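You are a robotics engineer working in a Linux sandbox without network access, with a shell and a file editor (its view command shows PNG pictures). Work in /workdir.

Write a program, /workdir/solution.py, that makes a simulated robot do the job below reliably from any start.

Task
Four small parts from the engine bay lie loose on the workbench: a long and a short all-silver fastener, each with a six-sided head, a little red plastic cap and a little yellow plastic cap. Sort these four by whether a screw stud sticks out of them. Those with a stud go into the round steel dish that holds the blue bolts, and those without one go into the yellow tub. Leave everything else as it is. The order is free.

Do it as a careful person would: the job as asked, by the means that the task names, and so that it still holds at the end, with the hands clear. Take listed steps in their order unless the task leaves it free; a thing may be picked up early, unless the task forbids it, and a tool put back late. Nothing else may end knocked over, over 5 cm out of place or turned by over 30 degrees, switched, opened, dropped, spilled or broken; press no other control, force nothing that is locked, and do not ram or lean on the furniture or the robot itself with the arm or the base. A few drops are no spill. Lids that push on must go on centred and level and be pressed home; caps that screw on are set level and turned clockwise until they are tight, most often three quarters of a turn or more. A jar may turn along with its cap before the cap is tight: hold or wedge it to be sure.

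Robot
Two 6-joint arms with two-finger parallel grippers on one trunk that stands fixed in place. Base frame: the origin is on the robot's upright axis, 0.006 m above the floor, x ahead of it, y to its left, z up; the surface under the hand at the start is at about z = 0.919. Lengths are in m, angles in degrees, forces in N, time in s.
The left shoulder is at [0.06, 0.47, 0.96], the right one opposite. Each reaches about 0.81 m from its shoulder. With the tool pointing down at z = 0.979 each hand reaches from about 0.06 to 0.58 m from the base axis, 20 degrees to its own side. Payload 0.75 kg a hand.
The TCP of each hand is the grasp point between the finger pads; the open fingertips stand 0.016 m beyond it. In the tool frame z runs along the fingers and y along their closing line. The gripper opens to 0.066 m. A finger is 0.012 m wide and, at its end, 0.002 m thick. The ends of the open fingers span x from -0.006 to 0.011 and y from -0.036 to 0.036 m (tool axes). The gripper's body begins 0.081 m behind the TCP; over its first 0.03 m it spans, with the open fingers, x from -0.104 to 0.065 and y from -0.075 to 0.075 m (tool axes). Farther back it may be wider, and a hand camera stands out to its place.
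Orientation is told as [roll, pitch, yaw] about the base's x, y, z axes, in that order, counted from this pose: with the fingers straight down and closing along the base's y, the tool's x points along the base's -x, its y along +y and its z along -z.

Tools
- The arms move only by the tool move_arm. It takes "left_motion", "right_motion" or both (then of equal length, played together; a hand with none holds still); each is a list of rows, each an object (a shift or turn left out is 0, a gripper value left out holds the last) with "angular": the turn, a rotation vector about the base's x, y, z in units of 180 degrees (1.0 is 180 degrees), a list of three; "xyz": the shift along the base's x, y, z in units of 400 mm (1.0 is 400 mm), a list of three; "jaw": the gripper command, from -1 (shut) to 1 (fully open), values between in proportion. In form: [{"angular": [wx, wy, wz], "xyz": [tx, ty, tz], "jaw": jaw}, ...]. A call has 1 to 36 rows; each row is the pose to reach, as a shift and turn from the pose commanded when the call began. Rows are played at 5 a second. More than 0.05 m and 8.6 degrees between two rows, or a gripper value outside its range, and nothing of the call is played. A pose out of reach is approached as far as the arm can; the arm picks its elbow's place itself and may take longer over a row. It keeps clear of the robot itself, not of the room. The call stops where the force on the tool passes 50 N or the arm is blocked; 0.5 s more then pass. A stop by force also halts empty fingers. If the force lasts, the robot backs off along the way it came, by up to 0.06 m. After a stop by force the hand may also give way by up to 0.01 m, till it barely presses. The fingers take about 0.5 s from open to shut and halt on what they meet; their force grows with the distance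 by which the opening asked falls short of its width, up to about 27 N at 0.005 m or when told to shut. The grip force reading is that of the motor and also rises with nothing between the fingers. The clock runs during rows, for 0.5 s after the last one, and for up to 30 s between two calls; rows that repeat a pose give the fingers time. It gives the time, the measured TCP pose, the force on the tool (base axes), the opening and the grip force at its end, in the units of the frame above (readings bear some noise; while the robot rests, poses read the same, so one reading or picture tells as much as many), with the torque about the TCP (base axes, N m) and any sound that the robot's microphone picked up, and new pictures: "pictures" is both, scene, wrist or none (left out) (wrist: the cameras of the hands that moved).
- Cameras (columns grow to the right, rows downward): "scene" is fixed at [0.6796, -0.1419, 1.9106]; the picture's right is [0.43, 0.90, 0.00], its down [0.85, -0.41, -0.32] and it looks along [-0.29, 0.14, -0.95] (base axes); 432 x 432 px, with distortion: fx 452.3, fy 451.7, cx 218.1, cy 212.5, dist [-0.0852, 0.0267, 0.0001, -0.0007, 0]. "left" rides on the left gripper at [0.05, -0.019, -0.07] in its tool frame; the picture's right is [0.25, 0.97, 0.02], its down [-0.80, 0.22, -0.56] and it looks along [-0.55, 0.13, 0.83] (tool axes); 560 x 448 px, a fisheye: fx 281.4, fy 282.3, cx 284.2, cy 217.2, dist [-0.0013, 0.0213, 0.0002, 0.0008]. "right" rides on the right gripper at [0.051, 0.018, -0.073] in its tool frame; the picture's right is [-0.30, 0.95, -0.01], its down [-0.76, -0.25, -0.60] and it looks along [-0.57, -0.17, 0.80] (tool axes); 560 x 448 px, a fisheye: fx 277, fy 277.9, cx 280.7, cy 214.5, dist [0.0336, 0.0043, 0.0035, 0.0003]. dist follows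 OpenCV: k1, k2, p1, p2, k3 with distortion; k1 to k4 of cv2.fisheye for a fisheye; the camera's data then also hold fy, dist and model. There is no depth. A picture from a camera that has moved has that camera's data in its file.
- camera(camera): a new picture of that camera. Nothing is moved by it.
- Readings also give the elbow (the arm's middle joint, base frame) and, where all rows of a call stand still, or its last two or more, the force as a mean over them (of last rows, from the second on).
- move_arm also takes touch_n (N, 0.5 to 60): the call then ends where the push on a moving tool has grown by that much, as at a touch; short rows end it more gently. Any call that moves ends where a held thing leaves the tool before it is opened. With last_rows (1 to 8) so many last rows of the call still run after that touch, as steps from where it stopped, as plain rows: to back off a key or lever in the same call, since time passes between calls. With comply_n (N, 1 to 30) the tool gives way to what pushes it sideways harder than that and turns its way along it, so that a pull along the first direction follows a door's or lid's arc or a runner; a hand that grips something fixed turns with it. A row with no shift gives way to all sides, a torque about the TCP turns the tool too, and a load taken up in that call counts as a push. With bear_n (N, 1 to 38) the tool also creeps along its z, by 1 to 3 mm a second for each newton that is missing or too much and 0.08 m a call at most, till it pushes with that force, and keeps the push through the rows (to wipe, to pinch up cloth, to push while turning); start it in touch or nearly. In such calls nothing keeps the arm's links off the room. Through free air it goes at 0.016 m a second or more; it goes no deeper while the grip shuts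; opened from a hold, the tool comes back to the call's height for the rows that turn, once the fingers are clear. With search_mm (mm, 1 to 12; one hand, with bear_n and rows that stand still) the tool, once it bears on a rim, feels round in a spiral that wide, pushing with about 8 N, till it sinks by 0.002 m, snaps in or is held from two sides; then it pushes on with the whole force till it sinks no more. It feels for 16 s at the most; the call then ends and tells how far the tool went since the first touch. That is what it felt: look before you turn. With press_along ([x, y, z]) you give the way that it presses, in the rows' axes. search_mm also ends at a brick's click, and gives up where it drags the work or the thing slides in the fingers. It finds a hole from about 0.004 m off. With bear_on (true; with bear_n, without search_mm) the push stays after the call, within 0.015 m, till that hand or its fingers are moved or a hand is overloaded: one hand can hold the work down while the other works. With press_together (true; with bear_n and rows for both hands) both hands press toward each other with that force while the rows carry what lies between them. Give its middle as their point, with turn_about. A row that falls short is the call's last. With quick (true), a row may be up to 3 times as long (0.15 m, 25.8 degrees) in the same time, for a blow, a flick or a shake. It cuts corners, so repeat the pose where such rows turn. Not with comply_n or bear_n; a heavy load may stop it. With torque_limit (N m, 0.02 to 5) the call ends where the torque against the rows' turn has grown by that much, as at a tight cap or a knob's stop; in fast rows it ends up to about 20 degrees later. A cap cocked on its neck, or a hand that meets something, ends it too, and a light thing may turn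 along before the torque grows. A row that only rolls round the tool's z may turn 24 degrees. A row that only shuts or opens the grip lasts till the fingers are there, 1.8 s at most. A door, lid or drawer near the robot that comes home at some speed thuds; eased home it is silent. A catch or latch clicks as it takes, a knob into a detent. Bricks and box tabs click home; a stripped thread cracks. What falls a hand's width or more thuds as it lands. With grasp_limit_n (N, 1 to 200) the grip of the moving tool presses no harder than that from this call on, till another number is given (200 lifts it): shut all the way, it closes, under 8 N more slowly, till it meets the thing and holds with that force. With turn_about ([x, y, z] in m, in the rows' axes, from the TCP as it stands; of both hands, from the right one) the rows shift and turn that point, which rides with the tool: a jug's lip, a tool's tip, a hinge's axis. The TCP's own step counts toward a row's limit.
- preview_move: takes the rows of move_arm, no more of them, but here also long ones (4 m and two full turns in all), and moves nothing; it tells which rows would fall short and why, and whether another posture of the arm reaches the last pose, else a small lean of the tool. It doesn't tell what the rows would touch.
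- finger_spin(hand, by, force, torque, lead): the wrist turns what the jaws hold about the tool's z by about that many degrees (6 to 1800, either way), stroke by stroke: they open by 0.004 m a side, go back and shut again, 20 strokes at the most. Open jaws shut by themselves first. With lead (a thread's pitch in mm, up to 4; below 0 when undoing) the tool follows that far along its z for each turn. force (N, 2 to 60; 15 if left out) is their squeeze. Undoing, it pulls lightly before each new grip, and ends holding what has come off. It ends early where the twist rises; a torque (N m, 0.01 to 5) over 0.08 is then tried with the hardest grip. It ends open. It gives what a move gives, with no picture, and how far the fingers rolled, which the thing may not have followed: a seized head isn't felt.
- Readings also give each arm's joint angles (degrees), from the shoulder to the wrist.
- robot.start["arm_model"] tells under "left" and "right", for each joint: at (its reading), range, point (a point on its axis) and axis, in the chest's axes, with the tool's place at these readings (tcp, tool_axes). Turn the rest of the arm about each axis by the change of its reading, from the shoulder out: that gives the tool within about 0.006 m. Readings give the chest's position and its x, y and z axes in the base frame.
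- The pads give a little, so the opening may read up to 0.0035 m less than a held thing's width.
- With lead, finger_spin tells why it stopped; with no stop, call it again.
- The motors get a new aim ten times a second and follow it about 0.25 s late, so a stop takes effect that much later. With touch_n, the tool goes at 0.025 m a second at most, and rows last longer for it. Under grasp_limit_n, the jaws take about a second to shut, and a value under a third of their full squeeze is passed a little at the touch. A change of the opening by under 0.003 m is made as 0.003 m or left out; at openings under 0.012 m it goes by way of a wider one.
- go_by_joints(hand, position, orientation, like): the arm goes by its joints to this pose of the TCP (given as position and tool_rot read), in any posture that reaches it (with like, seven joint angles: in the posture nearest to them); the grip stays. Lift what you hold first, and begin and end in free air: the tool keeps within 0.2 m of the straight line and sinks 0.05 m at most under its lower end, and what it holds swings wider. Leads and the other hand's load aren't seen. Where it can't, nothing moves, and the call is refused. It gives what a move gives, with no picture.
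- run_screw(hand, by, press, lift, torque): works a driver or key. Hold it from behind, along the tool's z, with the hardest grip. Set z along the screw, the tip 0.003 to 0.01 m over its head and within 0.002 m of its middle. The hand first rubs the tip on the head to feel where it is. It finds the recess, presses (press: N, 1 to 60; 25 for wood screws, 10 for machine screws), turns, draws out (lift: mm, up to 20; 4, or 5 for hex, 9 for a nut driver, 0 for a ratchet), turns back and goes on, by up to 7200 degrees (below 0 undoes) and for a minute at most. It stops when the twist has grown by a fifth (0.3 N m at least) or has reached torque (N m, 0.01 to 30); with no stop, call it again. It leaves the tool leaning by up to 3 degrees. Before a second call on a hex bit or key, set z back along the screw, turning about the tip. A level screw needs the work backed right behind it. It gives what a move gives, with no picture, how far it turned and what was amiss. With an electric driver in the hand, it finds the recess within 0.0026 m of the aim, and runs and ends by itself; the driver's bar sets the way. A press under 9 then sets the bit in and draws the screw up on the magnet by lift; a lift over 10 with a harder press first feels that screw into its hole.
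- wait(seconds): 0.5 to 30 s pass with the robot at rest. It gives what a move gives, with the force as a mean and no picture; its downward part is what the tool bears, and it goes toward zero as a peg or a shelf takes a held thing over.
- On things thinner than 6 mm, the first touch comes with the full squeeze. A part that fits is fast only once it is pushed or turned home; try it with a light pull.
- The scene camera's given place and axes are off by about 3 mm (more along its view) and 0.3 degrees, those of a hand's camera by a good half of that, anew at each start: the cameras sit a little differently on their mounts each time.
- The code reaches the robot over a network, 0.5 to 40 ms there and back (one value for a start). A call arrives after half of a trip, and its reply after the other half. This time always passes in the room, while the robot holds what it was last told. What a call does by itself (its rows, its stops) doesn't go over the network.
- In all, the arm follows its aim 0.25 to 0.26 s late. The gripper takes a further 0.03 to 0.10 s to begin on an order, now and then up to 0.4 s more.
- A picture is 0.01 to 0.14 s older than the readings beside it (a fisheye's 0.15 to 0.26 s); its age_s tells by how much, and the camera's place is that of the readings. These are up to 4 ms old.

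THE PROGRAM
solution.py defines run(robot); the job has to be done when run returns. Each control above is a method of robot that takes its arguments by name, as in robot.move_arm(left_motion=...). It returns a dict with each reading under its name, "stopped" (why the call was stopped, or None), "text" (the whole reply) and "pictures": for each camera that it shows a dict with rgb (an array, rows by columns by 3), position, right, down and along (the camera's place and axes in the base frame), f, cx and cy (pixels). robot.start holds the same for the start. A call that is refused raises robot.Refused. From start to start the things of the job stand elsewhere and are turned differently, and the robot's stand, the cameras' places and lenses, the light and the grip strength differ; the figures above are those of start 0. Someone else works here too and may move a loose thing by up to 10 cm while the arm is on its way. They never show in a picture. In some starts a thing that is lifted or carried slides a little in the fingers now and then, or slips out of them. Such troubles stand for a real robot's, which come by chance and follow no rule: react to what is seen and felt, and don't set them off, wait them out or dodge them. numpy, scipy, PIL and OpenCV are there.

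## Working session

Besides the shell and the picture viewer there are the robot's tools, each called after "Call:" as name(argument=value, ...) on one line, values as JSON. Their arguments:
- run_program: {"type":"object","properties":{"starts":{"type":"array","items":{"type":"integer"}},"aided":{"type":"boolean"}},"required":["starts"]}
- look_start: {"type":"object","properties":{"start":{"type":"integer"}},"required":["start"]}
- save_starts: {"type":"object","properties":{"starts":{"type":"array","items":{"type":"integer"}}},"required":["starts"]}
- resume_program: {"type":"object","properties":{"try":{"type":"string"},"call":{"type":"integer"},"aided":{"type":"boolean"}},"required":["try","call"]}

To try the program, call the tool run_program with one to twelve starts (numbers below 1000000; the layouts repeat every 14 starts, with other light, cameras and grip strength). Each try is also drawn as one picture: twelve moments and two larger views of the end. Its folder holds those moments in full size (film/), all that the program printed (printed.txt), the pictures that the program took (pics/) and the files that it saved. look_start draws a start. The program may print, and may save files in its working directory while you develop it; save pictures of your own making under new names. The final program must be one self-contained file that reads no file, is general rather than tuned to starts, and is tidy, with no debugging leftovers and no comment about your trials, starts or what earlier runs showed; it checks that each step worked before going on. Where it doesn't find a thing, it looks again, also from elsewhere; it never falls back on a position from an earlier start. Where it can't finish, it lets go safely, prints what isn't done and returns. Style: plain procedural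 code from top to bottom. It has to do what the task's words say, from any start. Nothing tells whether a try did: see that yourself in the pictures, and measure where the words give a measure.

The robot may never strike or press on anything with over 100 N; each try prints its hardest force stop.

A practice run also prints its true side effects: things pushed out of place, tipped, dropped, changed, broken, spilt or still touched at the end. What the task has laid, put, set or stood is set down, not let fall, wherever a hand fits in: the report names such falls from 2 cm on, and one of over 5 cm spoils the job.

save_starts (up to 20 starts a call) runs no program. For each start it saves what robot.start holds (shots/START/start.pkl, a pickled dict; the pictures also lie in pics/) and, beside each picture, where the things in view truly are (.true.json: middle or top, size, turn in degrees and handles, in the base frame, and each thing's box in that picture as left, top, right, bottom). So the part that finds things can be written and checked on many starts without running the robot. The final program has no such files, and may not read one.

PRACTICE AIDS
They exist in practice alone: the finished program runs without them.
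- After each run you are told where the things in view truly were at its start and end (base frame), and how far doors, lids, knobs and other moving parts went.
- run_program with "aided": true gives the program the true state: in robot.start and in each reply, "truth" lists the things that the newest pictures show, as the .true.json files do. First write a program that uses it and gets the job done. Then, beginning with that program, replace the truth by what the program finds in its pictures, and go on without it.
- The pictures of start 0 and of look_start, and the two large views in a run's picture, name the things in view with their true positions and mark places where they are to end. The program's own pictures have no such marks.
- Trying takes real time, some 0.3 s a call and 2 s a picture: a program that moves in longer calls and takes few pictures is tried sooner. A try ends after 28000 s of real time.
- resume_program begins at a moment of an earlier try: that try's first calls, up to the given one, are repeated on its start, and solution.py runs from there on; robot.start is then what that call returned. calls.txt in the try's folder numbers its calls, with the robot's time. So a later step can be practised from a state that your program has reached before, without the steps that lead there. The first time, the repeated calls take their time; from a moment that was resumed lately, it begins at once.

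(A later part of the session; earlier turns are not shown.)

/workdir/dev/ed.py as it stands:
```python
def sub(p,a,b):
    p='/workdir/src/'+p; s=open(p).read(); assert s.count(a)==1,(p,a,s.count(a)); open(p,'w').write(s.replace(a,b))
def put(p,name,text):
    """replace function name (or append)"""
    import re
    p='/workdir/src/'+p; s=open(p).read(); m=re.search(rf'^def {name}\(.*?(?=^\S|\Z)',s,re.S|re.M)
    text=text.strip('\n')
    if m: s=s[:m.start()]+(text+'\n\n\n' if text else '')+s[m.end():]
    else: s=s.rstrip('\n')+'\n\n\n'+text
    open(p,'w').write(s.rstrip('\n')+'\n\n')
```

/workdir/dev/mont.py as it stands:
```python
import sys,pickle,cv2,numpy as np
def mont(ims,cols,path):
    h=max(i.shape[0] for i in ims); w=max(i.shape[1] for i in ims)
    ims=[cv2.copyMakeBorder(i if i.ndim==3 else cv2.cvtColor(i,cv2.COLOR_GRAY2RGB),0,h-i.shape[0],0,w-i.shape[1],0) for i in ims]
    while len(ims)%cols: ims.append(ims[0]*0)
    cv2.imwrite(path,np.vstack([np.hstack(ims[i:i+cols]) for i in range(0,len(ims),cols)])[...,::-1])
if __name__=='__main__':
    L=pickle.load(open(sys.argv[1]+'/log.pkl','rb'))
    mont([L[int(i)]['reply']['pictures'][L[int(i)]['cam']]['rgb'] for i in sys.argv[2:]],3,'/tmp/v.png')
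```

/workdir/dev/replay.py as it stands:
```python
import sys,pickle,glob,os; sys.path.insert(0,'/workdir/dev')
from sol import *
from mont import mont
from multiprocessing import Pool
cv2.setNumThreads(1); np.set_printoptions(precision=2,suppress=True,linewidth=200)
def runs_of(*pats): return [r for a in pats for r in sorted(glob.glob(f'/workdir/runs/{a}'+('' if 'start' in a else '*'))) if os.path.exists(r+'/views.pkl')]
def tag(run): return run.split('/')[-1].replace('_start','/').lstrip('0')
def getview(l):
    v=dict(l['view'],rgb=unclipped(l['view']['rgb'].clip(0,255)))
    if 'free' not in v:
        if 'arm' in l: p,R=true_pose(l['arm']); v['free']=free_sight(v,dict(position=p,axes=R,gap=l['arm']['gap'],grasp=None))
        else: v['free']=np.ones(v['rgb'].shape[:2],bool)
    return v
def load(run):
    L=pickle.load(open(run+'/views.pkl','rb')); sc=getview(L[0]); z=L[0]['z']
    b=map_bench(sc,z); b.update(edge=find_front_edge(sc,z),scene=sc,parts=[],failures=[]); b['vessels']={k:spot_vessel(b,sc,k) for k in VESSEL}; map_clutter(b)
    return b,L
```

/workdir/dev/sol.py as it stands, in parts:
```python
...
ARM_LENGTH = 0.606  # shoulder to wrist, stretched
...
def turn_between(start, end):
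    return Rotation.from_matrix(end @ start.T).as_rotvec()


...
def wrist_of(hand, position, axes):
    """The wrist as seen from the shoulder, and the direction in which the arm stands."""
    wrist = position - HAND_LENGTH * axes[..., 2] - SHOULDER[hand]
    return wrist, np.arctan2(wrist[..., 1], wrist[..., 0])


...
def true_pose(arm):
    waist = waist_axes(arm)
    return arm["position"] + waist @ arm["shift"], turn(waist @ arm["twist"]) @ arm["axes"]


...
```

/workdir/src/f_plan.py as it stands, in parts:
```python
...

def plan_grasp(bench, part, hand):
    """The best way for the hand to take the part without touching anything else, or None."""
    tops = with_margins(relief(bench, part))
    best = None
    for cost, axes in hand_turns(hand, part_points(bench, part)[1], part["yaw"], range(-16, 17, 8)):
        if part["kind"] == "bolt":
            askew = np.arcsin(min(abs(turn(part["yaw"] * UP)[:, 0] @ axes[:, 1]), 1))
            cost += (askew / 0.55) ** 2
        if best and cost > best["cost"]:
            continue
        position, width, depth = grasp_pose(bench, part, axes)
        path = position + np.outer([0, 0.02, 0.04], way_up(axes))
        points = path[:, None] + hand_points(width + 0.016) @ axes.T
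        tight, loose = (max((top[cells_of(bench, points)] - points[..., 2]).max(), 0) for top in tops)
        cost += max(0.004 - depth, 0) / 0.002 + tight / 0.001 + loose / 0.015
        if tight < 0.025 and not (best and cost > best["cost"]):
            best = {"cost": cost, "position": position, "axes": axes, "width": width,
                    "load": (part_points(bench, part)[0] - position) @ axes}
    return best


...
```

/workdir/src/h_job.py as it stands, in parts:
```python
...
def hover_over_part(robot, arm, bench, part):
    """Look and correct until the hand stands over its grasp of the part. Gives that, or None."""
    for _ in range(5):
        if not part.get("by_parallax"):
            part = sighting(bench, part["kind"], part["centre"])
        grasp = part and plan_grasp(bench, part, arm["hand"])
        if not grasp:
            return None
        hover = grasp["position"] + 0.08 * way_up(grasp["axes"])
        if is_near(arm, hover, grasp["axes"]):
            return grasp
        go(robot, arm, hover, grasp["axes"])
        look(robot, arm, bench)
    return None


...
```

```bash
cd /workdir && grep -B7 -m1 "PICK False" runs/015_start39/trace.txt | grep -E "gap asked"; grep -B40 -m1 "PICK False" runs/015_start39/trace.txt | grep "  grasp" | tail -1; grep -B5 "GO FAILED" runs/015_start6/trace.txt | sed -E "s/ +/ /g" | cut -c1-140; cd dev; python - <<'E'
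from ed import *
sub('f_plan.py','''def plan_grasp(bench, part, hand):
    """The best way for the hand to take the part without touching anything else, or None."""''','''def plan_grasp(bench, part, hand, earlier=None):
    """The best way for the hand to take the part without touching anything else, or None.

    An earlier plan is given up only for a clearly better one.
    """''')
sub('f_plan.py','''            cost += (askew / 0.55) ** 2
''','''            cost += (askew / 0.55) ** 2
        if earlier and np.linalg.norm(turn_between(earlier["axes"], axes)) > 0.3:
            cost += 1.5
''')
sub('h_job.py','''    for _ in range(5):
        if not part.get''','''    grasp = None
    for _ in range(5):
        if not part.get''')
sub('h_job.py','plan_grasp(bench, part, arm["hand"])','plan_grasp(bench, part, arm["hand"], grasp)')
E
```

```text
[ 298.3 #214]   grasp left bolt [477.   -3.5] yaw 318 size 40.0 sc 0.82 cost 0.94 [-87. -42.   0.] width 18.7 0.0s
[ 182.0 #126] move right [ 429.2 -75.5 1025.9] [-45. 30. 0.] miss [ 19.9 -23.7 26.4] [ 0.9 -33.8 78.9] slack 0 gap 0.0183
[ 183.1 #127] move right [ 429.2 -75.5 1025.9] [-45. 30. 0.] miss [ 17.3 -23.7 25.8] [ 0.7 -32.7 76.5] slack 0 gap 0.0183
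[ 184.3 #128] move right [ 429.2 -75.5 1025.9] [-45. 30. 0.] miss [ 15.2 -24. 25. ] [ 0.8 -31.6 74.5] slack 0 gap 0.0183
[ 185.4 #129] move right [ 429.2 -75.5 1025.9] [-45. 30. 0.] miss [ 14.1 -23.3 24.6] [ 0.3 -31. 71.2] slack 0 gap 0.0183
[ 186.8 #130] move right [ 429.2 -75.5 1025.9] [-45. 30. 0.] miss [ 9.7 -23.5 24. ] [ 0.2 -28.5 65.1] slack 0 gap 0.0183
[ 186.8 #130] GO FAILED
```

```bash
cd /workdir && grep -v -E "known|TRUTH|content" runs/015_start6/trace.txt | grep -B10 -A8 "GO FAILED" | sed -E "s/ +/ /g; s/shift.*//; s/ gap 0.0[0-9]*//" | cut -c1-130 | sed '7,9d'; grep -E "^ *(125|126|130|131)\b" runs/015_start6/calls.txt | cut -c1-200; python - <<'E'
import pickle
m=pickle.load(open('shots/0/start.pkl','rb'))['arm_model']['right']
for j in m['joints'] if 'joints' in m else m: print(j)
E
ls dev
```

```text
[ 171.8 #122] move right [ 521.7 -336.1 1020.9] [-72. 42. 0.] miss [ 1. 1.2 -2.4] [-0. 3.2 -0.1] slack 23
[ 171.8 #122] PICK True
[ 177.7 #123] move right [ 451. -103.2 1030.9] [43. -6. -0.] miss [ 1.4 2.2 -3. ] [-3.2 5.4 3.3] slack 23
[ 178.8 #125] look 21 right at [454.6 -98.6 116.9] q 0.88 
[ 178.8 #125] release right cost 3.04 [-45. 30. 0.] spot [437.9 -71.3 920.9] drop 4.7 1.1s
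[ 182.0 #126] move right [ 429.2 -75.5 1025.9] [-45. 30. 0.] miss [ 19.9 -23.7 26.4] [ 0.9 -33.8 78.9] slack 0
[ 186.8 #130] move right [ 429.2 -75.5 1025.9] [-45. 30. 0.] miss [ 9.7 -23.5 24. ] [ 0.2 -28.5 65.1] slack 0
[ 186.8 #130] GO FAILED
[ 187.8 #132] look 22 right at [438.6 -99.2 133.6] q 0.87 
[ 189.9 #133] move right [ 451. -103.2 1030.9] [43. -6. -0.] miss [ 3.6 0.5 -21.6] [-2. 2.8 -0.4] slack 22
[ 190.9 #135] look 23 right at [ 455.6 -102.5 93.8] q 0.87 
[ 190.9 #135] release right cost 3.08 [-45. 24. 0.] spot [434.9 -94.3 920.9] drop 5.9 1.2s
[ 197.1 #136] move right [ 425.9 -98.2 1025.9] [-45. 24. 0.] miss [-0.4 1.3 2. ] [-4.8 -3. -0.3] slack 21
[ 198.0 #137] move right [ 425.9 -98.2 1025.9] [-45. 24. 0.] miss [ 0.8 0.1 -0.7] [-0.2 0. -0.6] slack 22
[ 199.1 #139] look 24 right at [425.6 -99.3 106.4] q 0.86 
[ 200.5 #140] move right [ 425.9 -98.2 1004.4] [-45. 24. 0.] miss [ 0.3 -0.5 0.1] [0.2 0.2 0.1] slack 22
125 178.8 s camera
126 182.0 s move_arm
130 186.8 s move_arm
131 187.8 s wait
at
range
point
axis
slides
tcp
tool_axes
base.py
bolt.py
build.sh
collect3.py
ed.py
empty.py
geo.py
kin.py
mont.py
rep.py
replay.py
show.py
sol.py
t_bolts.py
t_c2.py
t_clutter.py
t_logs.py
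t_new.py
t_par.py
t_parts.py
t_r3.py
t_rim.py
t_rim2.py
t_start.py
t_ves.py
t_zoom.py
trace.py
vis.py
```

```bash
cd /workdir/dev && cat > t_st.py <<'E'
from replay import *
def one(run):
    L=pickle.load(open(run+'/views.pkl','rb')); o=[]
    for i,l in enumerate(L):
        if 'arm' in l:
            a=l['arm']; s=lambda p,R:np.linalg.norm(wrist_of(a['hand'],p,R)[0])/ARM_LENGTH
            o.append((round(s(a['position'],a['axes']),3),round(s(*true_pose(a)),3),round(1000*a['slack']),tag(run)+f'/{i}',l['by'].split('/')[1]))
    return o
D=sorted(sum(Pool(2).map(one,runs_of(*sys.argv[1:])),[]),reverse=True)
for d in D[:8]+[d for d in D if d[3] in('15/6/21','15/6/22','15/6/24')]: print(*d)
e=np.array([d[0]-d[1] for d in D]); print(len(D),np.percentile(e,[0,1,10,50,90,99,100]).round(3).tolist())
E
OMP_NUM_THREADS=1 python t_st.py 009 01; python - <<'E'
import pickle,numpy as np
np.set_printoptions(precision=3,suppress=True,linewidth=150)
m=pickle.load(open('/workdir/shots/0/start.pkl','rb'))['arm_model']['right']
print(np.array(m['at']),m['range']); P=np.array(m['point']); print(P.tolist()); print(np.linalg.norm(P[2]-P[1]),np.linalg.norm(P[4]-P[2]),np.linalg.norm(m['tcp']-P[4]))
E
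```

```text
1.0 1.015 23 13/22/15 look_at
1.0 1.003 0 15/6/22 put_in_vessel
0.999 0.963 10 10/31/115 look_at
0.999 0.962 23 10/31/123 look_at
0.999 0.961 23 10/31/122 look_at
0.997 0.992 1 10/33/32 put_in_vessel
0.997 0.977 9 10/31/102 look_at
0.996 0.987 2 10/31/217 look_at
1.0 1.003 0 15/6/22 put_in_vessel
0.995 0.999 23 15/6/21 look_at
0.957 0.962 22 15/6/24 put_in_vessel
1591 [-0.04, -0.018, -0.012, -0.002, 0.015, 0.03, 0.038]
[ 60.22  24.13   0.    34.86  -0.01 121.7   60.1 ] [[-175.0, 175.0], [-104.0, 70.0], [0.0, 0.0], [2.0, 178.0], [-175.0, 175.0], [-105.0, 126.0], [-175.0, 175.0]]
[[0.06, -0.47, -0.048], [0.06, -0.47, 0.0], [0.06, -0.47, 0.0], [0.1479, -0.3164, 0.2494], [0.2331, -0.1676, 0.3525], [0.2756, -0.0932, 0.404], [0.275, -0.0943, 0.2992]]
0.0 0.4956466685048937 0.17010038212773068
```

```bash
cd /workdir && cat dev/build.sh && wc -l src/*.py && cat src/a_head.py src/g_motion.py
```

```text
#!/bin/bash
# build.sh [extra files appended for practice]
cd /workdir; cat src/*.py > dev/sol.py; cat src/*.py "$@" > solution.py
   42 src/a_head.py
  110 src/b_pictures.py
  140 src/c_locate.py
   98 src/d_shapes.py
  281 src/e_things.py
  198 src/f_plan.py
  193 src/g_motion.py
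  244 src/h_job.py
 1306 total
"""Put the two silver bolts into the steel dish and the two plastic caps into the yellow tub.

The scene camera gives a map of the bench's wood grain. Every hand picture is matched to that
map, which tells where the hand truly is; parts and vessels are measured in the same frame.
A part that no single arm can bring to its vessel is set down where the other arm reaches it.
Lengths are in metres and angles in radians.
"""
import itertools

import cv2
import numpy as np
from scipy import ndimage, optimize
from scipy.spatial.transform import Rotation

HANDS = ("left", "right")
OTHER = {"left": "right", "right": "left"}
SHOULDER = {"left": np.array([0.06, 0.47, 0.96]), "right": np.array([0.06, -0.47, 0.96])}
FINGERS_DOWN = np.diag([-1.0, 1.0, -1.0])
UP = np.array([0.0, 0.0, 1.0])
LEVEL = 1 - UP
ARM_LENGTH = 0.606  # shoulder to wrist, stretched
HAND_LENGTH = 0.2  # wrist to TCP
EMPTY_GAP, FULL_GAP = 0.0015, 0.066
TIP = np.array([0.0045, 0.0, 0.016])  # middle between the fingertips, tool axes
TIP_CLEARANCE = 0.003  # keeps the thin fingertips from catching in a vessel's floor
SLACK = 0.023  # by how much a rising hand hangs lower than a sinking one
POSE_SPREAD = np.array([0.05, 0.05, 0.05, 0.012, 0.012, 0.012])  # of a hand's turn and place

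GOAL = {"cap": "tub", "bolt": "dish"}  # there are two parts of each kind
BOLT_LENGTHS = (0.020, 0.025, 0.032, 0.042)  # the short and the long one, each small and large
FLANGE_RADII = (0.0058, 0.0072, 0.0077, 0.0101)
CAP_HEIGHT = 1.2  # in radii
VESSEL = {"dish": {"radii": (0.052, 0.088), "height": 0.035, "foot": 0.76, "mark": "blue"},
          "tub": {"radii": (0.036, 0.058), "height": 0.057, "foot": 0.84, "mark": "yellow"}}
FLOOR = 0.005  # thickness of a vessel's floor
CONTENT = 0.023  # height over the bench of what lies in a vessel
HINT, LIKELY, SURE = 0.6, 0.68, 0.76  # how well a picture fits a part

MAP_STEP = 0.002
FINE_STEP = 0.0007



# ---------------------------------------------------------------- moving and looking

def read_arm(arm, reply):
    hand = arm["hand"]
    tilt = Rotation.from_euler("xyz", reply[hand + "_tool_rot"], degrees=True)
    arm.update(position=np.array(reply[hand + "_position"]), axes=tilt.as_matrix() @ FINGERS_DOWN,
               gap=reply[hand + "_finger_gap"])
    if arm["grasp"] and arm["gap"] < EMPTY_GAP:
        arm.update(grasp=None, let_go_at=arm["position"])


def new_arm(robot, hand):
    """The arm's readings, and by how much the hand is truly shifted and turned from them."""
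    arm = {"hand": hand, "shift": np.zeros(3), "twist": np.zeros(3), "slack": SLACK / 3,
           "finger_offsets": [], "grasp": None}
    read_arm(arm, robot.start)
    return arm


def waist_axes(arm):
    return turn(wrist_of(arm["hand"], arm["position"], arm["axes"])[1] * UP)


def true_pose(arm):
    waist = waist_axes(arm)
    return arm["position"] + waist @ arm["shift"], turn(waist @ arm["twist"]) @ arm["axes"]


def is_near(arm, position, axes):
    now, now_axes = true_pose(arm)
    return (flat_distance(now, position) < 0.012 and abs(now[2] - position[2]) < 0.025
            and np.linalg.norm(turn_between(now_axes, axes)) < 0.35)


def play(robot, arm, poses):
    """Move along poses, the first of which is the present one. False if the move was cut short."""
    start, start_axes = poses[0]
    rows = [{"xyz": ((position - start) / 0.4).tolist(),
             "angular": (turn_between(start_axes, axes) / np.pi).tolist()}
            for position, axes in poses[1:]]
    height = arm["position"][2]
    reply = robot.move_arm(**{arm["hand"] + "_motion": rows})
    read_arm(arm, robot.wait(seconds=1.0) if reply["stopped"] else reply)
    lost = poses[-1][0][2] - start[2] - (arm["position"][2] - height)
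    arm["slack"] = np.clip(arm["slack"] + lost, 0, SLACK)
    return reply["stopped"] is None


def move(robot, arm, position, axes):
    """One straight move, on which the hand turns with the arm so that the wrist is not wrung."""
    start, start_axes = true_pose(arm)
    shift = position - start
    if shift[2] > 0.006 or flat_distance(position, start) > 0.02:
        shift[2] += SLACK - arm["slack"]
    first, last = (wrist_of(arm["hand"], *pose)[1] for pose in ((start, start_axes), (position, axes)))
    bent = turn_between(FINGERS_DOWN, turn(-first * UP) @ start_axes)
    bend = turn_between(FINGERS_DOWN, turn(-last * UP) @ axes) - bent
    angle = np.linalg.norm(bend) + abs(last - first)
    count = int(max(np.linalg.norm(shift) / 0.025, angle / 0.085)) + 1
    poses = [(start + share * shift,
              turn((first + share * (last - first)) * UP) @ turn(bent + share * bend) @ FINGERS_DOWN)
             for share in (1 - np.cos(np.linspace(0, np.pi, count + 1))) / 2]
    rows = count // (count // 34 + 1) + 1
    return all(play(robot, arm, poses[i:i + rows + 1]) for i in range(0, count, rows))


def go(robot, arm, position, axes, tolerance=0.008):
    """Move to a pose in free air and correct what the soft joints leave over."""
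    for _ in range(5):
        now, now_axes = true_pose(arm)
        miss = max(np.linalg.norm(position - now), np.linalg.norm(turn_between(now_axes, axes)) / 8)
        if miss < tolerance:
            return True
        if not move(robot, arm, position, axes):
            return False
    return np.linalg.norm(position - true_pose(arm)[0]) < 2.5 * tolerance


def lower(robot, arm, position, axes, way):
    """Come down to a pose along a line in short steps, until there or held up.

    Gives by how much the hand has stayed above the pose.
    """
    pushed = 0
    for _ in range(20):
        now = true_pose(arm)[0]
        above = now[2] - position[2]
        if above < 0.0006 or pushed > 0.004 + above / 3:
            break
        step = min(0.018, above / 2 + 0.002, above)
        slack = arm["slack"]
        if not move(robot, arm, position + (above - step) * way, axes):
            break
        sunk = now[2] - true_pose(arm)[0][2]
        pushed = pushed + max(step - sunk - slack, 0) if sunk < step / 3 else 0
    return true_pose(arm)[0][2] - position[2]


def set_gap(robot, arm, gap, force=200):
    row = {"jaw": float(np.clip(2 * gap / FULL_GAP - 1, -1, 1))}
    read_arm(arm, robot.move_arm(**{arm["hand"] + "_motion": [row] * 3}, grasp_limit_n=force))


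def rise(robot, arm, z, way=UP):
    """Bring the TCP up to this height, drawing it in as far as the reach demands."""
    position, axes = true_pose(arm)
    if position[2] < z - 0.008:
        position = position + (z - position[2]) * way
        wrist = wrist_of(arm["hand"], position, axes)[0]
        allowed = np.sqrt((0.975 * ARM_LENGTH) ** 2 - wrist[2] ** 2) / np.linalg.norm(wrist[:2])
        go(robot, arm, position - max(1 - allowed, 0) * wrist * LEVEL, axes)


def park(robot, arm, bench):
    """Draw the hand back to its shoulder, clear of the work, the other arm and the scene camera."""
    position = SHOULDER[arm["hand"]] * LEVEL + [0.17, 0, bench["z"] + 0.22]
    if flat_distance(position, true_pose(arm)[0]) > 0.04:
        rise(robot, arm, bench["z"] + 0.1)
        go(robot, arm, position, FINGERS_DOWN, 0.04)


def scene_picture(robot):
    """The mean of two scene pictures, which has less noise than one."""
    first, second = (as_view(robot.camera(camera="scene")["pictures"]["scene"]) for _ in range(2))
    return dict(first, rgb=(first["rgb"] + second["rgb"]) / 2)


def hand_picture(robot, arm):
    read_arm(arm, robot.wait(seconds=0.5))
    return as_view(robot.camera(camera=arm["hand"])["pictures"][arm["hand"]])


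def locate(robot, arm, bench):
    """A picture from the hand at its true pose, from which the arm's error is learnt anew."""
    read = hand_picture(robot, arm)
    if arm["gap"] > FULL_GAP - 0.001:
        contrast, offset = finger_offset(read, arm)
        if contrast > 0.22:
            arm["finger_offsets"].append(offset)
    if arm["finger_offsets"]:
        read["position"] -= arm["axes"] @ np.median(arm["finger_offsets"], axis=0)
    read["free"] = free_sight(read, arm)
    position, axes = true_pose(arm)
    error, lever = axes @ arm["axes"].T, read["position"] - arm["position"]
    expected = dict(read, axes=error @ read["axes"], position=position + error @ lever)
    view, quality = align(bench, expected, open_view(bench, expected))
    twist = turn_between(read["axes"], view["axes"])
    shift = view["position"] - turn(twist) @ lever - arm["position"]
    if quality < 0.42 or np.linalg.norm(twist) > 0.2 or np.linalg.norm(shift) > 0.045:
        return dict(expected, doubt=0.1)
    arm.update(shift=waist_axes(arm).T @ shift, twist=waist_axes(arm).T @ twist)
    return view


def look(robot, arm, bench):
    """A picture from the hand, by which the places of vessels and parts are brought up to date."""
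    view = locate(robot, arm, bench)
    for vessel in bench["vessels"].values():
        track_vessel(bench, view, vessel)
    note_parts(bench, view)
    return view


def view_pose(bench, hand, spot, swing=0.0):
    """A pose high over the work with the fingers pointing at the spot, leaning only for reach."""
    spot = np.r_[spot[:2], bench["z"]]
    heading = wrist_of(hand, spot, FINGERS_DOWN)[1]
    for lean in np.arange(0, 0.75, 0.05):
        axes = turn(heading * UP) @ turn([0, -lean, 0]) @ turn(swing * UP) @ FINGERS_DOWN
        position = spot + 0.115 * axes[:, 2] / axes[2, 2]
        if reachable(hand, position, axes):
            return position, axes
    return None


def nearer_hand(spot):
    return min(HANDS, key=lambda hand: flat_distance(spot, SHOULDER[hand]))


def look_at(robot, arms, bench, spot, hand=None, swing=0.0):
    """A picture of a spot from above, or None if it is out of reach."""
    arm = arms[hand or nearer_hand(spot)]
    pose = view_pose(bench, arm["hand"], spot, swing)
    if pose is None:
        return None
    park(robot, arms[OTHER[arm["hand"]]], bench)
    rise(robot, arm, bench["z"] + 0.1)
    if not arm["grasp"] and arm["gap"] < FULL_GAP - 0.001:
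        set_gap(robot, arm, FULL_GAP)
    go(robot, arm, *pose, 0.025)
    return look(robot, arm, bench)
```

```bash
cd /workdir && cat src/f_plan.py src/h_job.py
```

```text
# ---------------------------------------------------------------- planning

def wrist_of(hand, position, axes):
    """The wrist as seen from the shoulder, and the direction in which the arm stands."""
    wrist = position - HAND_LENGTH * axes[..., 2] - SHOULDER[hand]
    return wrist, np.arctan2(wrist[..., 1], wrist[..., 0])


def reachable(hand, position, axes):
    """Whether the arm gets there with reach to spare and its wrist neither straight nor wrung."""
    wrist, heading = wrist_of(hand, position, axes)
    stretch = np.linalg.norm(wrist, axis=-1) / ARM_LENGTH
    slope = np.arcsin(wrist[..., 2] / stretch / ARM_LENGTH) - np.arccos(np.minimum(stretch, 1))
    outward = np.stack([np.cos(heading), np.sin(heading), 0 * heading], -1)
    bend = np.arccos(np.cos(slope) * (outward * axes[..., 2]).sum(-1)
                     + np.sin(slope) * axes[..., 2, 2])
    twist = np.arccos(np.clip((np.cross(UP, outward) * axes[..., 1]).sum(-1), -1, 1))
    return (stretch > 0.35) & (stretch < 0.965) & (bend > 0.45) & (bend < 2.05) & (twist < 1.9)


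def way_up(axes):
    """The shift per unit of height along which the hand comes to a part and leaves with it."""
    return UP - 0.45 * axes[..., 2] * LEVEL


def hand_turns(hand, position, yaw, rolls):
    """Orientations that the arm can hold at a place and above it, with their costs, best first."""
    angles = np.radians(list(itertools.product(range(0, 360, 15), range(-48, 49, 6), rolls)))
    turns = Rotation.from_euler("ZYX", angles + [yaw, 0, 0]).as_matrix() @ FINGERS_DOWN
    heading = wrist_of(hand, position, turns)[1]
    costs = (0.3 * (1 - np.cos(angles[:, 0] + yaw - heading))
             + (angles[:, 1] / 0.8) ** 2 + (angles[:, 2] / 0.3) ** 2)
    fine = reachable(hand, position, turns) & reachable(hand, position + 0.08 * way_up(turns), turns)
    return [(costs[i], turns[i]) for i in np.argsort(costs) if fine[i]]


def map_clutter(bench):
    """Mark the tools on the bench, which are longer than parts and stains. Wide ones may be tall.

    What looks like a part on or beside a tool, or off the scene picture, is doubted.
    """
    scene, grid = bench["scene"], bench["grid"]
    masks = colours(scene)
    on_bench = inside_edge(bench, grid) > 0.012
    thing = (sample(scene, masks["steel"] | ~masks["wood"], grid) > 0.5) & on_bench
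    for vessel in bench["vessels"].values():
        outline = project_down(scene, vessel_points(bench, vessel), bench["z"])
        thing &= ~grow(cells_under(bench, outline), 4)
    _, labels, stats, _ = cv2.connectedComponentsWithStats(thing.astype(np.uint8))
    thing &= np.hypot(*stats[:, 2:4].T)[labels] * MAP_STEP > 0.06
    wide = grow(blur(thing, 10) > 0.6, 6)
    unknown = (sample(scene, scene["free"], grid) < 0.5) & on_bench
    bench.update(clutter=0.024 * thing + 0.03 * wide, maybe_tall=wide | unknown,
                 doubt=0.15 * (grow(thing, 12) | unknown) + 0.3 * shrink(wide, 6))


def cells_under(bench, points):
    return hull_mask(bench["grid"].shape, [np.transpose(cells_of(bench, points)[::-1])])


def relief(bench, skip=None):
    """The z of the top of whatever stands on each map cell, but for the part to skip."""
    heights = bench["clutter"].astype(np.float32)
    if skip:
        heights[grow(cells_under(bench, part_points(bench, skip)[0]), 5)] = 0
    for vessel in bench["vessels"].values():
        share = flat_distance(bench["grid"], vessel["centre"]) / vessel["radius"]
        wall = np.interp(share, [vessel["foot"], 0.98], [FLOOR, vessel["height"]])
        heights[share < 1.02] = wall[share < 1.02]
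        filled = cells_of(bench, np.vstack([vessel["content"], vessel["laid"]]) + vessel["centre"])
        heights[filled] = np.maximum(heights[filled], CONTENT)
    for part in bench["parts"]:
        if part["score"] > SURE and not (skip and lies_at(part, skip["kind"], skip["centre"])):
            points = part_points(bench, part)[0]
            under = cells_under(bench, points)
            heights[under] = np.maximum(heights[under], points[:, 2].max() - bench["z"])
    return heights + np.float32(bench["z"])


def with_margins(tops):
    """The relief with a tight and with a comfortable margin around everything."""
    return np.array([cv2.dilate(tops, disc(cells)) for cells in (1, 4)])


def grasp_pose(bench, part, axes):
    """Where the TCP goes for this orientation, how wide the part is there and how deep it sits."""
    points, middle = part_points(bench, part)
    across = (points - middle) @ axes
    across = across[abs(across[:, 0]) < 0.009, 1]
    width = np.ptp(across)
    pad = TIP[0] - 0.003 * axes[2, 0]
    position = middle + axes @ [-pad, across.min() + width / 2, 0]
    lowest = position[2] + (finger_sections(width + 0.016) @ axes[2]).min()
    wanted = bench["z"] + (0.0005 if part["kind"] == "bolt" else 0.4 * CAP_HEIGHT * part["radius"])
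    position += axes[:, 2] * (wanted - lowest) / axes[2, 2]
    return position, width, TIP[2] - (middle - position) @ axes[:, 2]


def plan_grasp(bench, part, hand, earlier=None):
    """The best way for the hand to take the part without touching anything else, or None.

    An earlier plan is given up only for a clearly better one.
    """
    tops = with_margins(relief(bench, part))
    best = None
    for cost, axes in hand_turns(hand, part_points(bench, part)[1], part["yaw"], range(-16, 17, 8)):
        if part["kind"] == "bolt":
            askew = np.arcsin(min(abs(turn(part["yaw"] * UP)[:, 0] @ axes[:, 1]), 1))
            cost += (askew / 0.55) ** 2
        if earlier and np.linalg.norm(turn_between(earlier["axes"], axes)) > 0.3:
            cost += 1.5
        if best and cost > best["cost"]:
            continue
        position, width, depth = grasp_pose(bench, part, axes)
        path = position + np.outer([0, 0.02, 0.04], way_up(axes))
        points = path[:, None] + hand_points(width + 0.016) @ axes.T
        tight, loose = (max((top[cells_of(bench, points)] - points[..., 2]).max(), 0) for top in tops)
        cost += max(0.004 - depth, 0) / 0.002 + tight / 0.001 + loose / 0.015
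        if tight < 0.025 and not (best and cost > best["cost"]):
            best = {"cost": cost, "position": position, "axes": axes, "width": width,
                    "load": (part_points(bench, part)[0] - position) @ axes}
    return best


def plan_release(bench, grasp, hand, spots):
    """The pose that brings the load nearest to one of the spots, with room around it, or None."""
    tops = with_margins(relief(bench))
    middle = (grasp["load"].min(0) + grasp["load"].max(0)) / 2
    load = grasp["load"] - middle
    resting = -(load @ grasp["axes"][2]).min()
    fingers = hand_points(grasp["width"] + 0.008) + [0, 0, TIP_CLEARANCE]
    solid = np.vstack([load, load / 2, fingers - middle])
    best = None
    nearest = spots[flat_distance(spots, SHOULDER[hand]).argmin()]
    for cost, axes in hand_turns(hand, nearest, 0, [0]):
        if best and cost > best["cost"]:
            break
        here = spots[reachable(hand, spots - axes @ middle + 0.07 * UP, axes)]
        if not len(here):
            continue
        points = here[:, None] + solid @ axes.T + resting * UP
        cells = cells_of(bench, points)
        tight, loose = ((top[cells] - points[..., 2]).max(1) for top in tops)
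        costs = cost + tight / 0.004 + loose / 0.012
        i = costs.argmin()
        if tight[i] < 0.03 and not (best and costs[i] > best["cost"]):
            best = {"cost": costs[i], "axes": axes, "spot": here[i], "drop": tight[i],
                    "position": here[i] + (resting + tight[i] + 0.002) * UP - axes @ middle}
    return best


def floor_spots(bench, vessel):
    """Spots of the vessel's floor but for its very middle, so that a second part finds room."""
    spots = level_grid(vessel["centre"], vessel["radius"], 0.004, bench["z"] + FLOOR)
    distance = flat_distance(spots, vessel["centre"])
    return spots[(distance > 0.014) & (distance < vessel["foot"] * vessel["radius"] - 0.008)]


def delivery_cost(bench, part, hand, vessel):
    """What it costs this hand to take the part and lay it in the vessel."""
    grasp = plan_grasp(bench, part, hand)
    release = grasp and plan_release(bench, grasp, hand, floor_spots(bench, vessel))
    return grasp["cost"] + release["cost"] if release else np.inf


def relay_cost(bench, part, hand, vessel):
    """What it costs if this hand lays the part within reach of the other, which delivers it."""
    grasp = plan_grasp(bench, part, hand)
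    release = grasp and plan_release(bench, grasp, hand, shared_spots(bench))
    if not release:
        return np.inf
    x, y, _ = release["axes"] @ grasp["axes"].T @ turn(part["yaw"] * UP)[:, 0]
    laid = dict(part, centre=release["spot"][:2], yaw=np.arctan2(y, x))
    repeats = sum(flat_distance(place, part["centre"]) < 0.04 for place in bench["relays"])
    return grasp["cost"] + 1.5 + 5 * repeats + delivery_cost(bench, laid, OTHER[hand], vessel)


def shared_spots(bench):
    """Bare spots of the bench, away from its edge, that both arms reach most easily."""
    bare = (relief(bench) < bench["z"] + 0.001) & (inside_edge(bench, bench["grid"]) > 0)
    room = ndimage.distance_transform_edt(bare & grow(bench["seen"], 3)) * MAP_STEP
    stretch = np.max([flat_distance(bench["grid"], SHOULDER[hand]) for hand in HANDS], axis=0)
    merit = np.minimum(room, 0.06) - 0.3 * np.maximum(stretch, 0.54)
    return bench["grid"].reshape(-1, 3)[np.argsort(-merit.ravel())[:10]]


def lookouts(bench, near):
    """Spots from which the hands can view the bench, clear of what may be tall, nearest first."""
    room = ndimage.distance_transform_edt(~bench["maybe_tall"]) * MAP_STEP
    inside = inside_edge(bench, bench["grid"])
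    rows = (inside > 0) & (inside < 0.4) & (abs(inside % 0.11 - 0.03) < MAP_STEP)
    spots, chosen = bench["grid"][rows & (room > 0.09), :2], []
    while len(spots):
        chosen.append(spots[flat_distance(spots, near).argmin()])
        spots = spots[flat_distance(spots, chosen[-1]) > 0.105]
    return chosen


# ---------------------------------------------------------------- the job

def first_survey(robot, arms):
    """The bench with its height, from the first pictures or from farther forward; else None."""
    pictures = robot.start["pictures"]
    z = find_bench_height(as_view(pictures["scene"]), [as_view(pictures[hand]) for hand in HANDS])
    for x in (0.36, 0.44):
        if z is None:
            for hand, arm in arms.items():
                go(robot, arm, np.r_[x, SHOULDER[hand][1] / 2, arm["position"][2]], FINGERS_DOWN)
            views = [hand_picture(robot, arm) for arm in arms.values()]
            z = find_bench_height(scene_picture(robot), views)
    return z and {"z": z, "vessels": {}, "parts": [], "failures": [], "relays": []}


def survey(robot, arms, bench):
    """Map the bench and what is on it anew, with both hands out of the scene camera's way."""
    for arm in arms.values():
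        park(robot, arm, bench)
    scene = scene_picture(robot)
    bench.update(map_bench(scene, bench["z"]), scene=scene, edge=find_front_edge(scene, bench["z"]))
    for name in VESSEL:
        spotted, known = spot_vessel(bench, scene, name), bench["vessels"].get(name)
        if spotted and not (known and flat_distance(spotted["centre"], known["centre"]) < 0.012):
            bench["vessels"][name] = spotted
    map_clutter(bench)
    note_parts(bench, scene)


def find_vessel(robot, arms, bench, name):
    """Measure a vessel from close by, unless that is done. Whether it was found."""
    for spot in lookouts(bench, (0.45, 0)):
        vessel = bench["vessels"].get(name)
        if vessel and vessel["measured"]:
            return True
        place = vessel["centre"] if vessel else spot
        view = look_at(robot, arms, bench, place)
        if vessel and flat_distance(vessel["centre"], place) > 0.025:
            survey(robot, arms, bench)
            continue
        if vessel and view:
            measure_vessel(bench, [bench["scene"], view], vessel)
            if rim_in_place(bench, view, vessel):
                note_content(bench, view, vessel)
                return True
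        bench["vessels"].pop(name, None)
        spotted = view and spot_vessel(bench, view, name)
        if spotted:
            bench["vessels"][name] = spotted
            map_clutter(bench)
    return False


def examine(robot, arms, bench, kind, spot):
    """The part that lies at the spot, or None. Until it is sure, it is viewed from other sides."""
    views = []
    for swing in (0, 0.9, -0.9):
        forget(bench, kind, spot)
        views.append(look_at(robot, arms, bench, spot, swing=swing))
        part = sighting(bench, kind, spot)
        if not views[-1] or (part and part["score"] > SURE):
            return part
    if kind == "bolt":
        forget(bench, kind, spot)
        enter_parts(bench, find_raised_bolts(bench, views), views)
    return sighting(bench, kind, spot)


def search(robot, arms, bench, kind, spots):
    """The first sure part among the hints and spots, else the likeliest one, or None.

    With no spots given, only sure hints and parts count.
    """
    passed, likely = [], []
    while True:
        hints = [part["centre"] for part in sorted(bench["parts"], key=lambda part: -part["score"])
                 if part["kind"] == kind and (spots or part["score"] > SURE)]
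        left = [spot for spot in hints + spots
                if all(flat_distance(spot, other) > 0.02 for other in passed)]
        if not left:
            return best_of(likely)
        passed.append(left[0])
        part = examine(robot, arms, bench, kind, left[0])
        if part and part["score"] > SURE:
            return part
        if part and part["score"] > LIKELY and spots:
            likely.append(part)


def choose_way(bench, part, vessel):
    """The hand that is to take the part, or None, and whether it delivers the part itself."""
    costs = {(hand, direct): cost(bench, part, hand, vessel) for hand in HANDS
             for direct, cost in ((True, delivery_cost), (False, relay_cost))}
    return min((way for way in costs if costs[way] < np.inf), key=costs.get, default=(None, False))


def hover_over_part(robot, arm, bench, part):
    """Look and correct until the hand stands over its grasp of the part. Gives that, or None."""
    grasp = None
    for _ in range(5):
        if not part.get("by_parallax"):
            part = sighting(bench, part["kind"], part["centre"])
        grasp = part and plan_grasp(bench, part, arm["hand"], grasp)
        if not grasp:
            return None
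        hover = grasp["position"] + 0.08 * way_up(grasp["axes"])
        if is_near(arm, hover, grasp["axes"]):
            return grasp
        go(robot, arm, hover, grasp["axes"])
        look(robot, arm, bench)
    return None


def pick(robot, arms, bench, part, hand):
    """Take the part up. Whether the fingers closed on it."""
    arm = arms[hand]
    look_at(robot, arms, bench, part["centre"], hand)
    grasp = hover_over_part(robot, arm, bench, part)
    if not grasp:
        return False
    forget(bench, part["kind"], part["centre"])
    way = way_up(grasp["axes"])
    set_gap(robot, arm, grasp["width"] + 0.016)
    above = lower(robot, arm, grasp["position"], grasp["axes"], way)
    if above < 0.008:
        set_gap(robot, arm, 0, 9 if part["kind"] == "cap" else 200)
    gripped = 0.3 * grasp["width"] < arm["gap"] < grasp["width"] + 0.005
    if gripped:
        arm["grasp"] = dict(grasp, width=arm["gap"], above=max(above, 0))
    else:
        set_gap(robot, arm, grasp["width"] + 0.016)
    rise(robot, arm, bench["z"] + 0.105, way)
    return gripped


def set_down(robot, arm, bench, position, axes, leeway):
    """Lower the load, free it by opening a little and draw the fingers up.

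    If the hand is held up by more than the leeway, it keeps the load.
    """
    position = position + arm["grasp"]["above"] * UP
    above = lower(robot, arm, position, axes, UP)
    if above < -0.004:
        move(robot, arm, position - 0.002 * UP, axes)
    if arm["grasp"] and above < leeway:
        arm.update(grasp=None, let_go_at=position)
        set_gap(robot, arm, arm["gap"] + 0.009)
        set_gap(robot, arm, arm["gap"] - 0.0035)
    rise(robot, arm, bench["z"] + 0.1)


def put_in_vessel(robot, arms, bench, vessel, hand):
    """Lay the load in a free place of the vessel, once the vessel is seen to be right below."""
    arm = arms[hand]
    for _ in range(3):
        view = arm["grasp"] and look_at(robot, arms, bench, vessel["centre"], hand)
        if not (view and arm["grasp"] and rim_in_place(bench, view, vessel)):
            return
        note_content(bench, view, vessel)
        release = plan_release(bench, arm["grasp"], hand, floor_spots(bench, vessel))
        if not release:
            return
        offset = release["position"] - np.r_[vessel["centre"], 0]
        load = offset + arm["grasp"]["load"] @ release["axes"].T
        go(robot, arm, release["position"] * LEVEL + (bench["z"] + 0.11) * UP, release["axes"])
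        in_place = rim_in_place(bench, look(robot, arm, bench), vessel)
        position = offset + np.r_[vessel["centre"], 0]
        if arm["grasp"] and in_place and flat_distance(position, true_pose(arm)[0]) < 0.012:
            set_down(robot, arm, bench, position, release["axes"], 0.018)
            vessel["laid"] = np.vstack([vessel["laid"], load[:, :2]])


def put_on_bench(robot, arm, bench):
    """Lay the load where both hands reach it, or else back where it was taken."""
    release = plan_release(bench, arm["grasp"], arm["hand"], shared_spots(bench)) or arm["grasp"]
    go(robot, arm, release["position"] * LEVEL + (bench["z"] + 0.1) * UP, release["axes"])
    look(robot, arm, bench)
    if arm["grasp"]:
        set_down(robot, arm, bench, release["position"], release["axes"], np.inf)
        bench["relays"].append(release["position"])


def transfer(robot, arms, bench, part, vessel):
    """Carry the part into the vessel or toward it. Gives where it was let go, or None."""
    hand, direct = choose_way(bench, part, vessel)
    if not hand or not pick(robot, arms, bench, part, hand):
        bench["failures"].append(part["centre"])
        return None
    arm = arms[hand]
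    if direct:
        put_in_vessel(robot, arms, bench, vessel, hand)
    if arm["grasp"]:
        put_on_bench(robot, arm, bench)
    return arm["let_go_at"]


def has_arrived(robot, arms, bench, vessel, place):
    """Look where a part was let go. Whether something new shows in the vessel."""
    if flat_distance(place, vessel["centre"]) > vessel["radius"] + 0.03:
        look_at(robot, arms, bench, place)
        return False
    view = look_at(robot, arms, bench, vessel["centre"])
    return view and rim_in_place(bench, view, vessel) and note_content(bench, view, vessel) > 7e-5


def sort_parts(robot, arms, bench, kind):
    """Bring the two parts of a kind into their vessel. Gives how many were seen to arrive."""
    arrived, near = 0, None
    for _ in range(16):
        survey(robot, arms, bench)
        found = {name: find_vessel(robot, arms, bench, name) for name in VESSEL}
        if not found[GOAL[kind]]:
            print(f"The {GOAL[kind]} was not found.")
            break
        vessel = bench["vessels"][GOAL[kind]]
        if near is None:
            near = np.mean([other["centre"] for other in bench["vessels"].values()], axis=0)
        part = search(robot, arms, bench, kind, lookouts(bench, near) if arrived < 2 else [])
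        if not part:
            break
        near = transfer(robot, arms, bench, part, vessel)
        if near is None:
            near = part["centre"]
        elif has_arrived(robot, arms, bench, vessel, near):
            arrived, near = arrived + 1, None
    return arrived


def run(robot):
    arms = {hand: new_arm(robot, hand) for hand in HANDS}
    bench = first_survey(robot, arms)
    if not bench:
        print("Not done: the bench was not found, so nothing is sorted.")
        return
    for kind, name in GOAL.items():
        missing = 2 - sort_parts(robot, arms, bench, kind)
        if missing > 0:
            print(f"Not done: {missing} of the 2 {kind}s not seen to arrive in the {name}.")
        else:
            print(f"Both {kind}s are in the {name}.")
    for arm in arms.values():
        park(robot, arm, bench)
```

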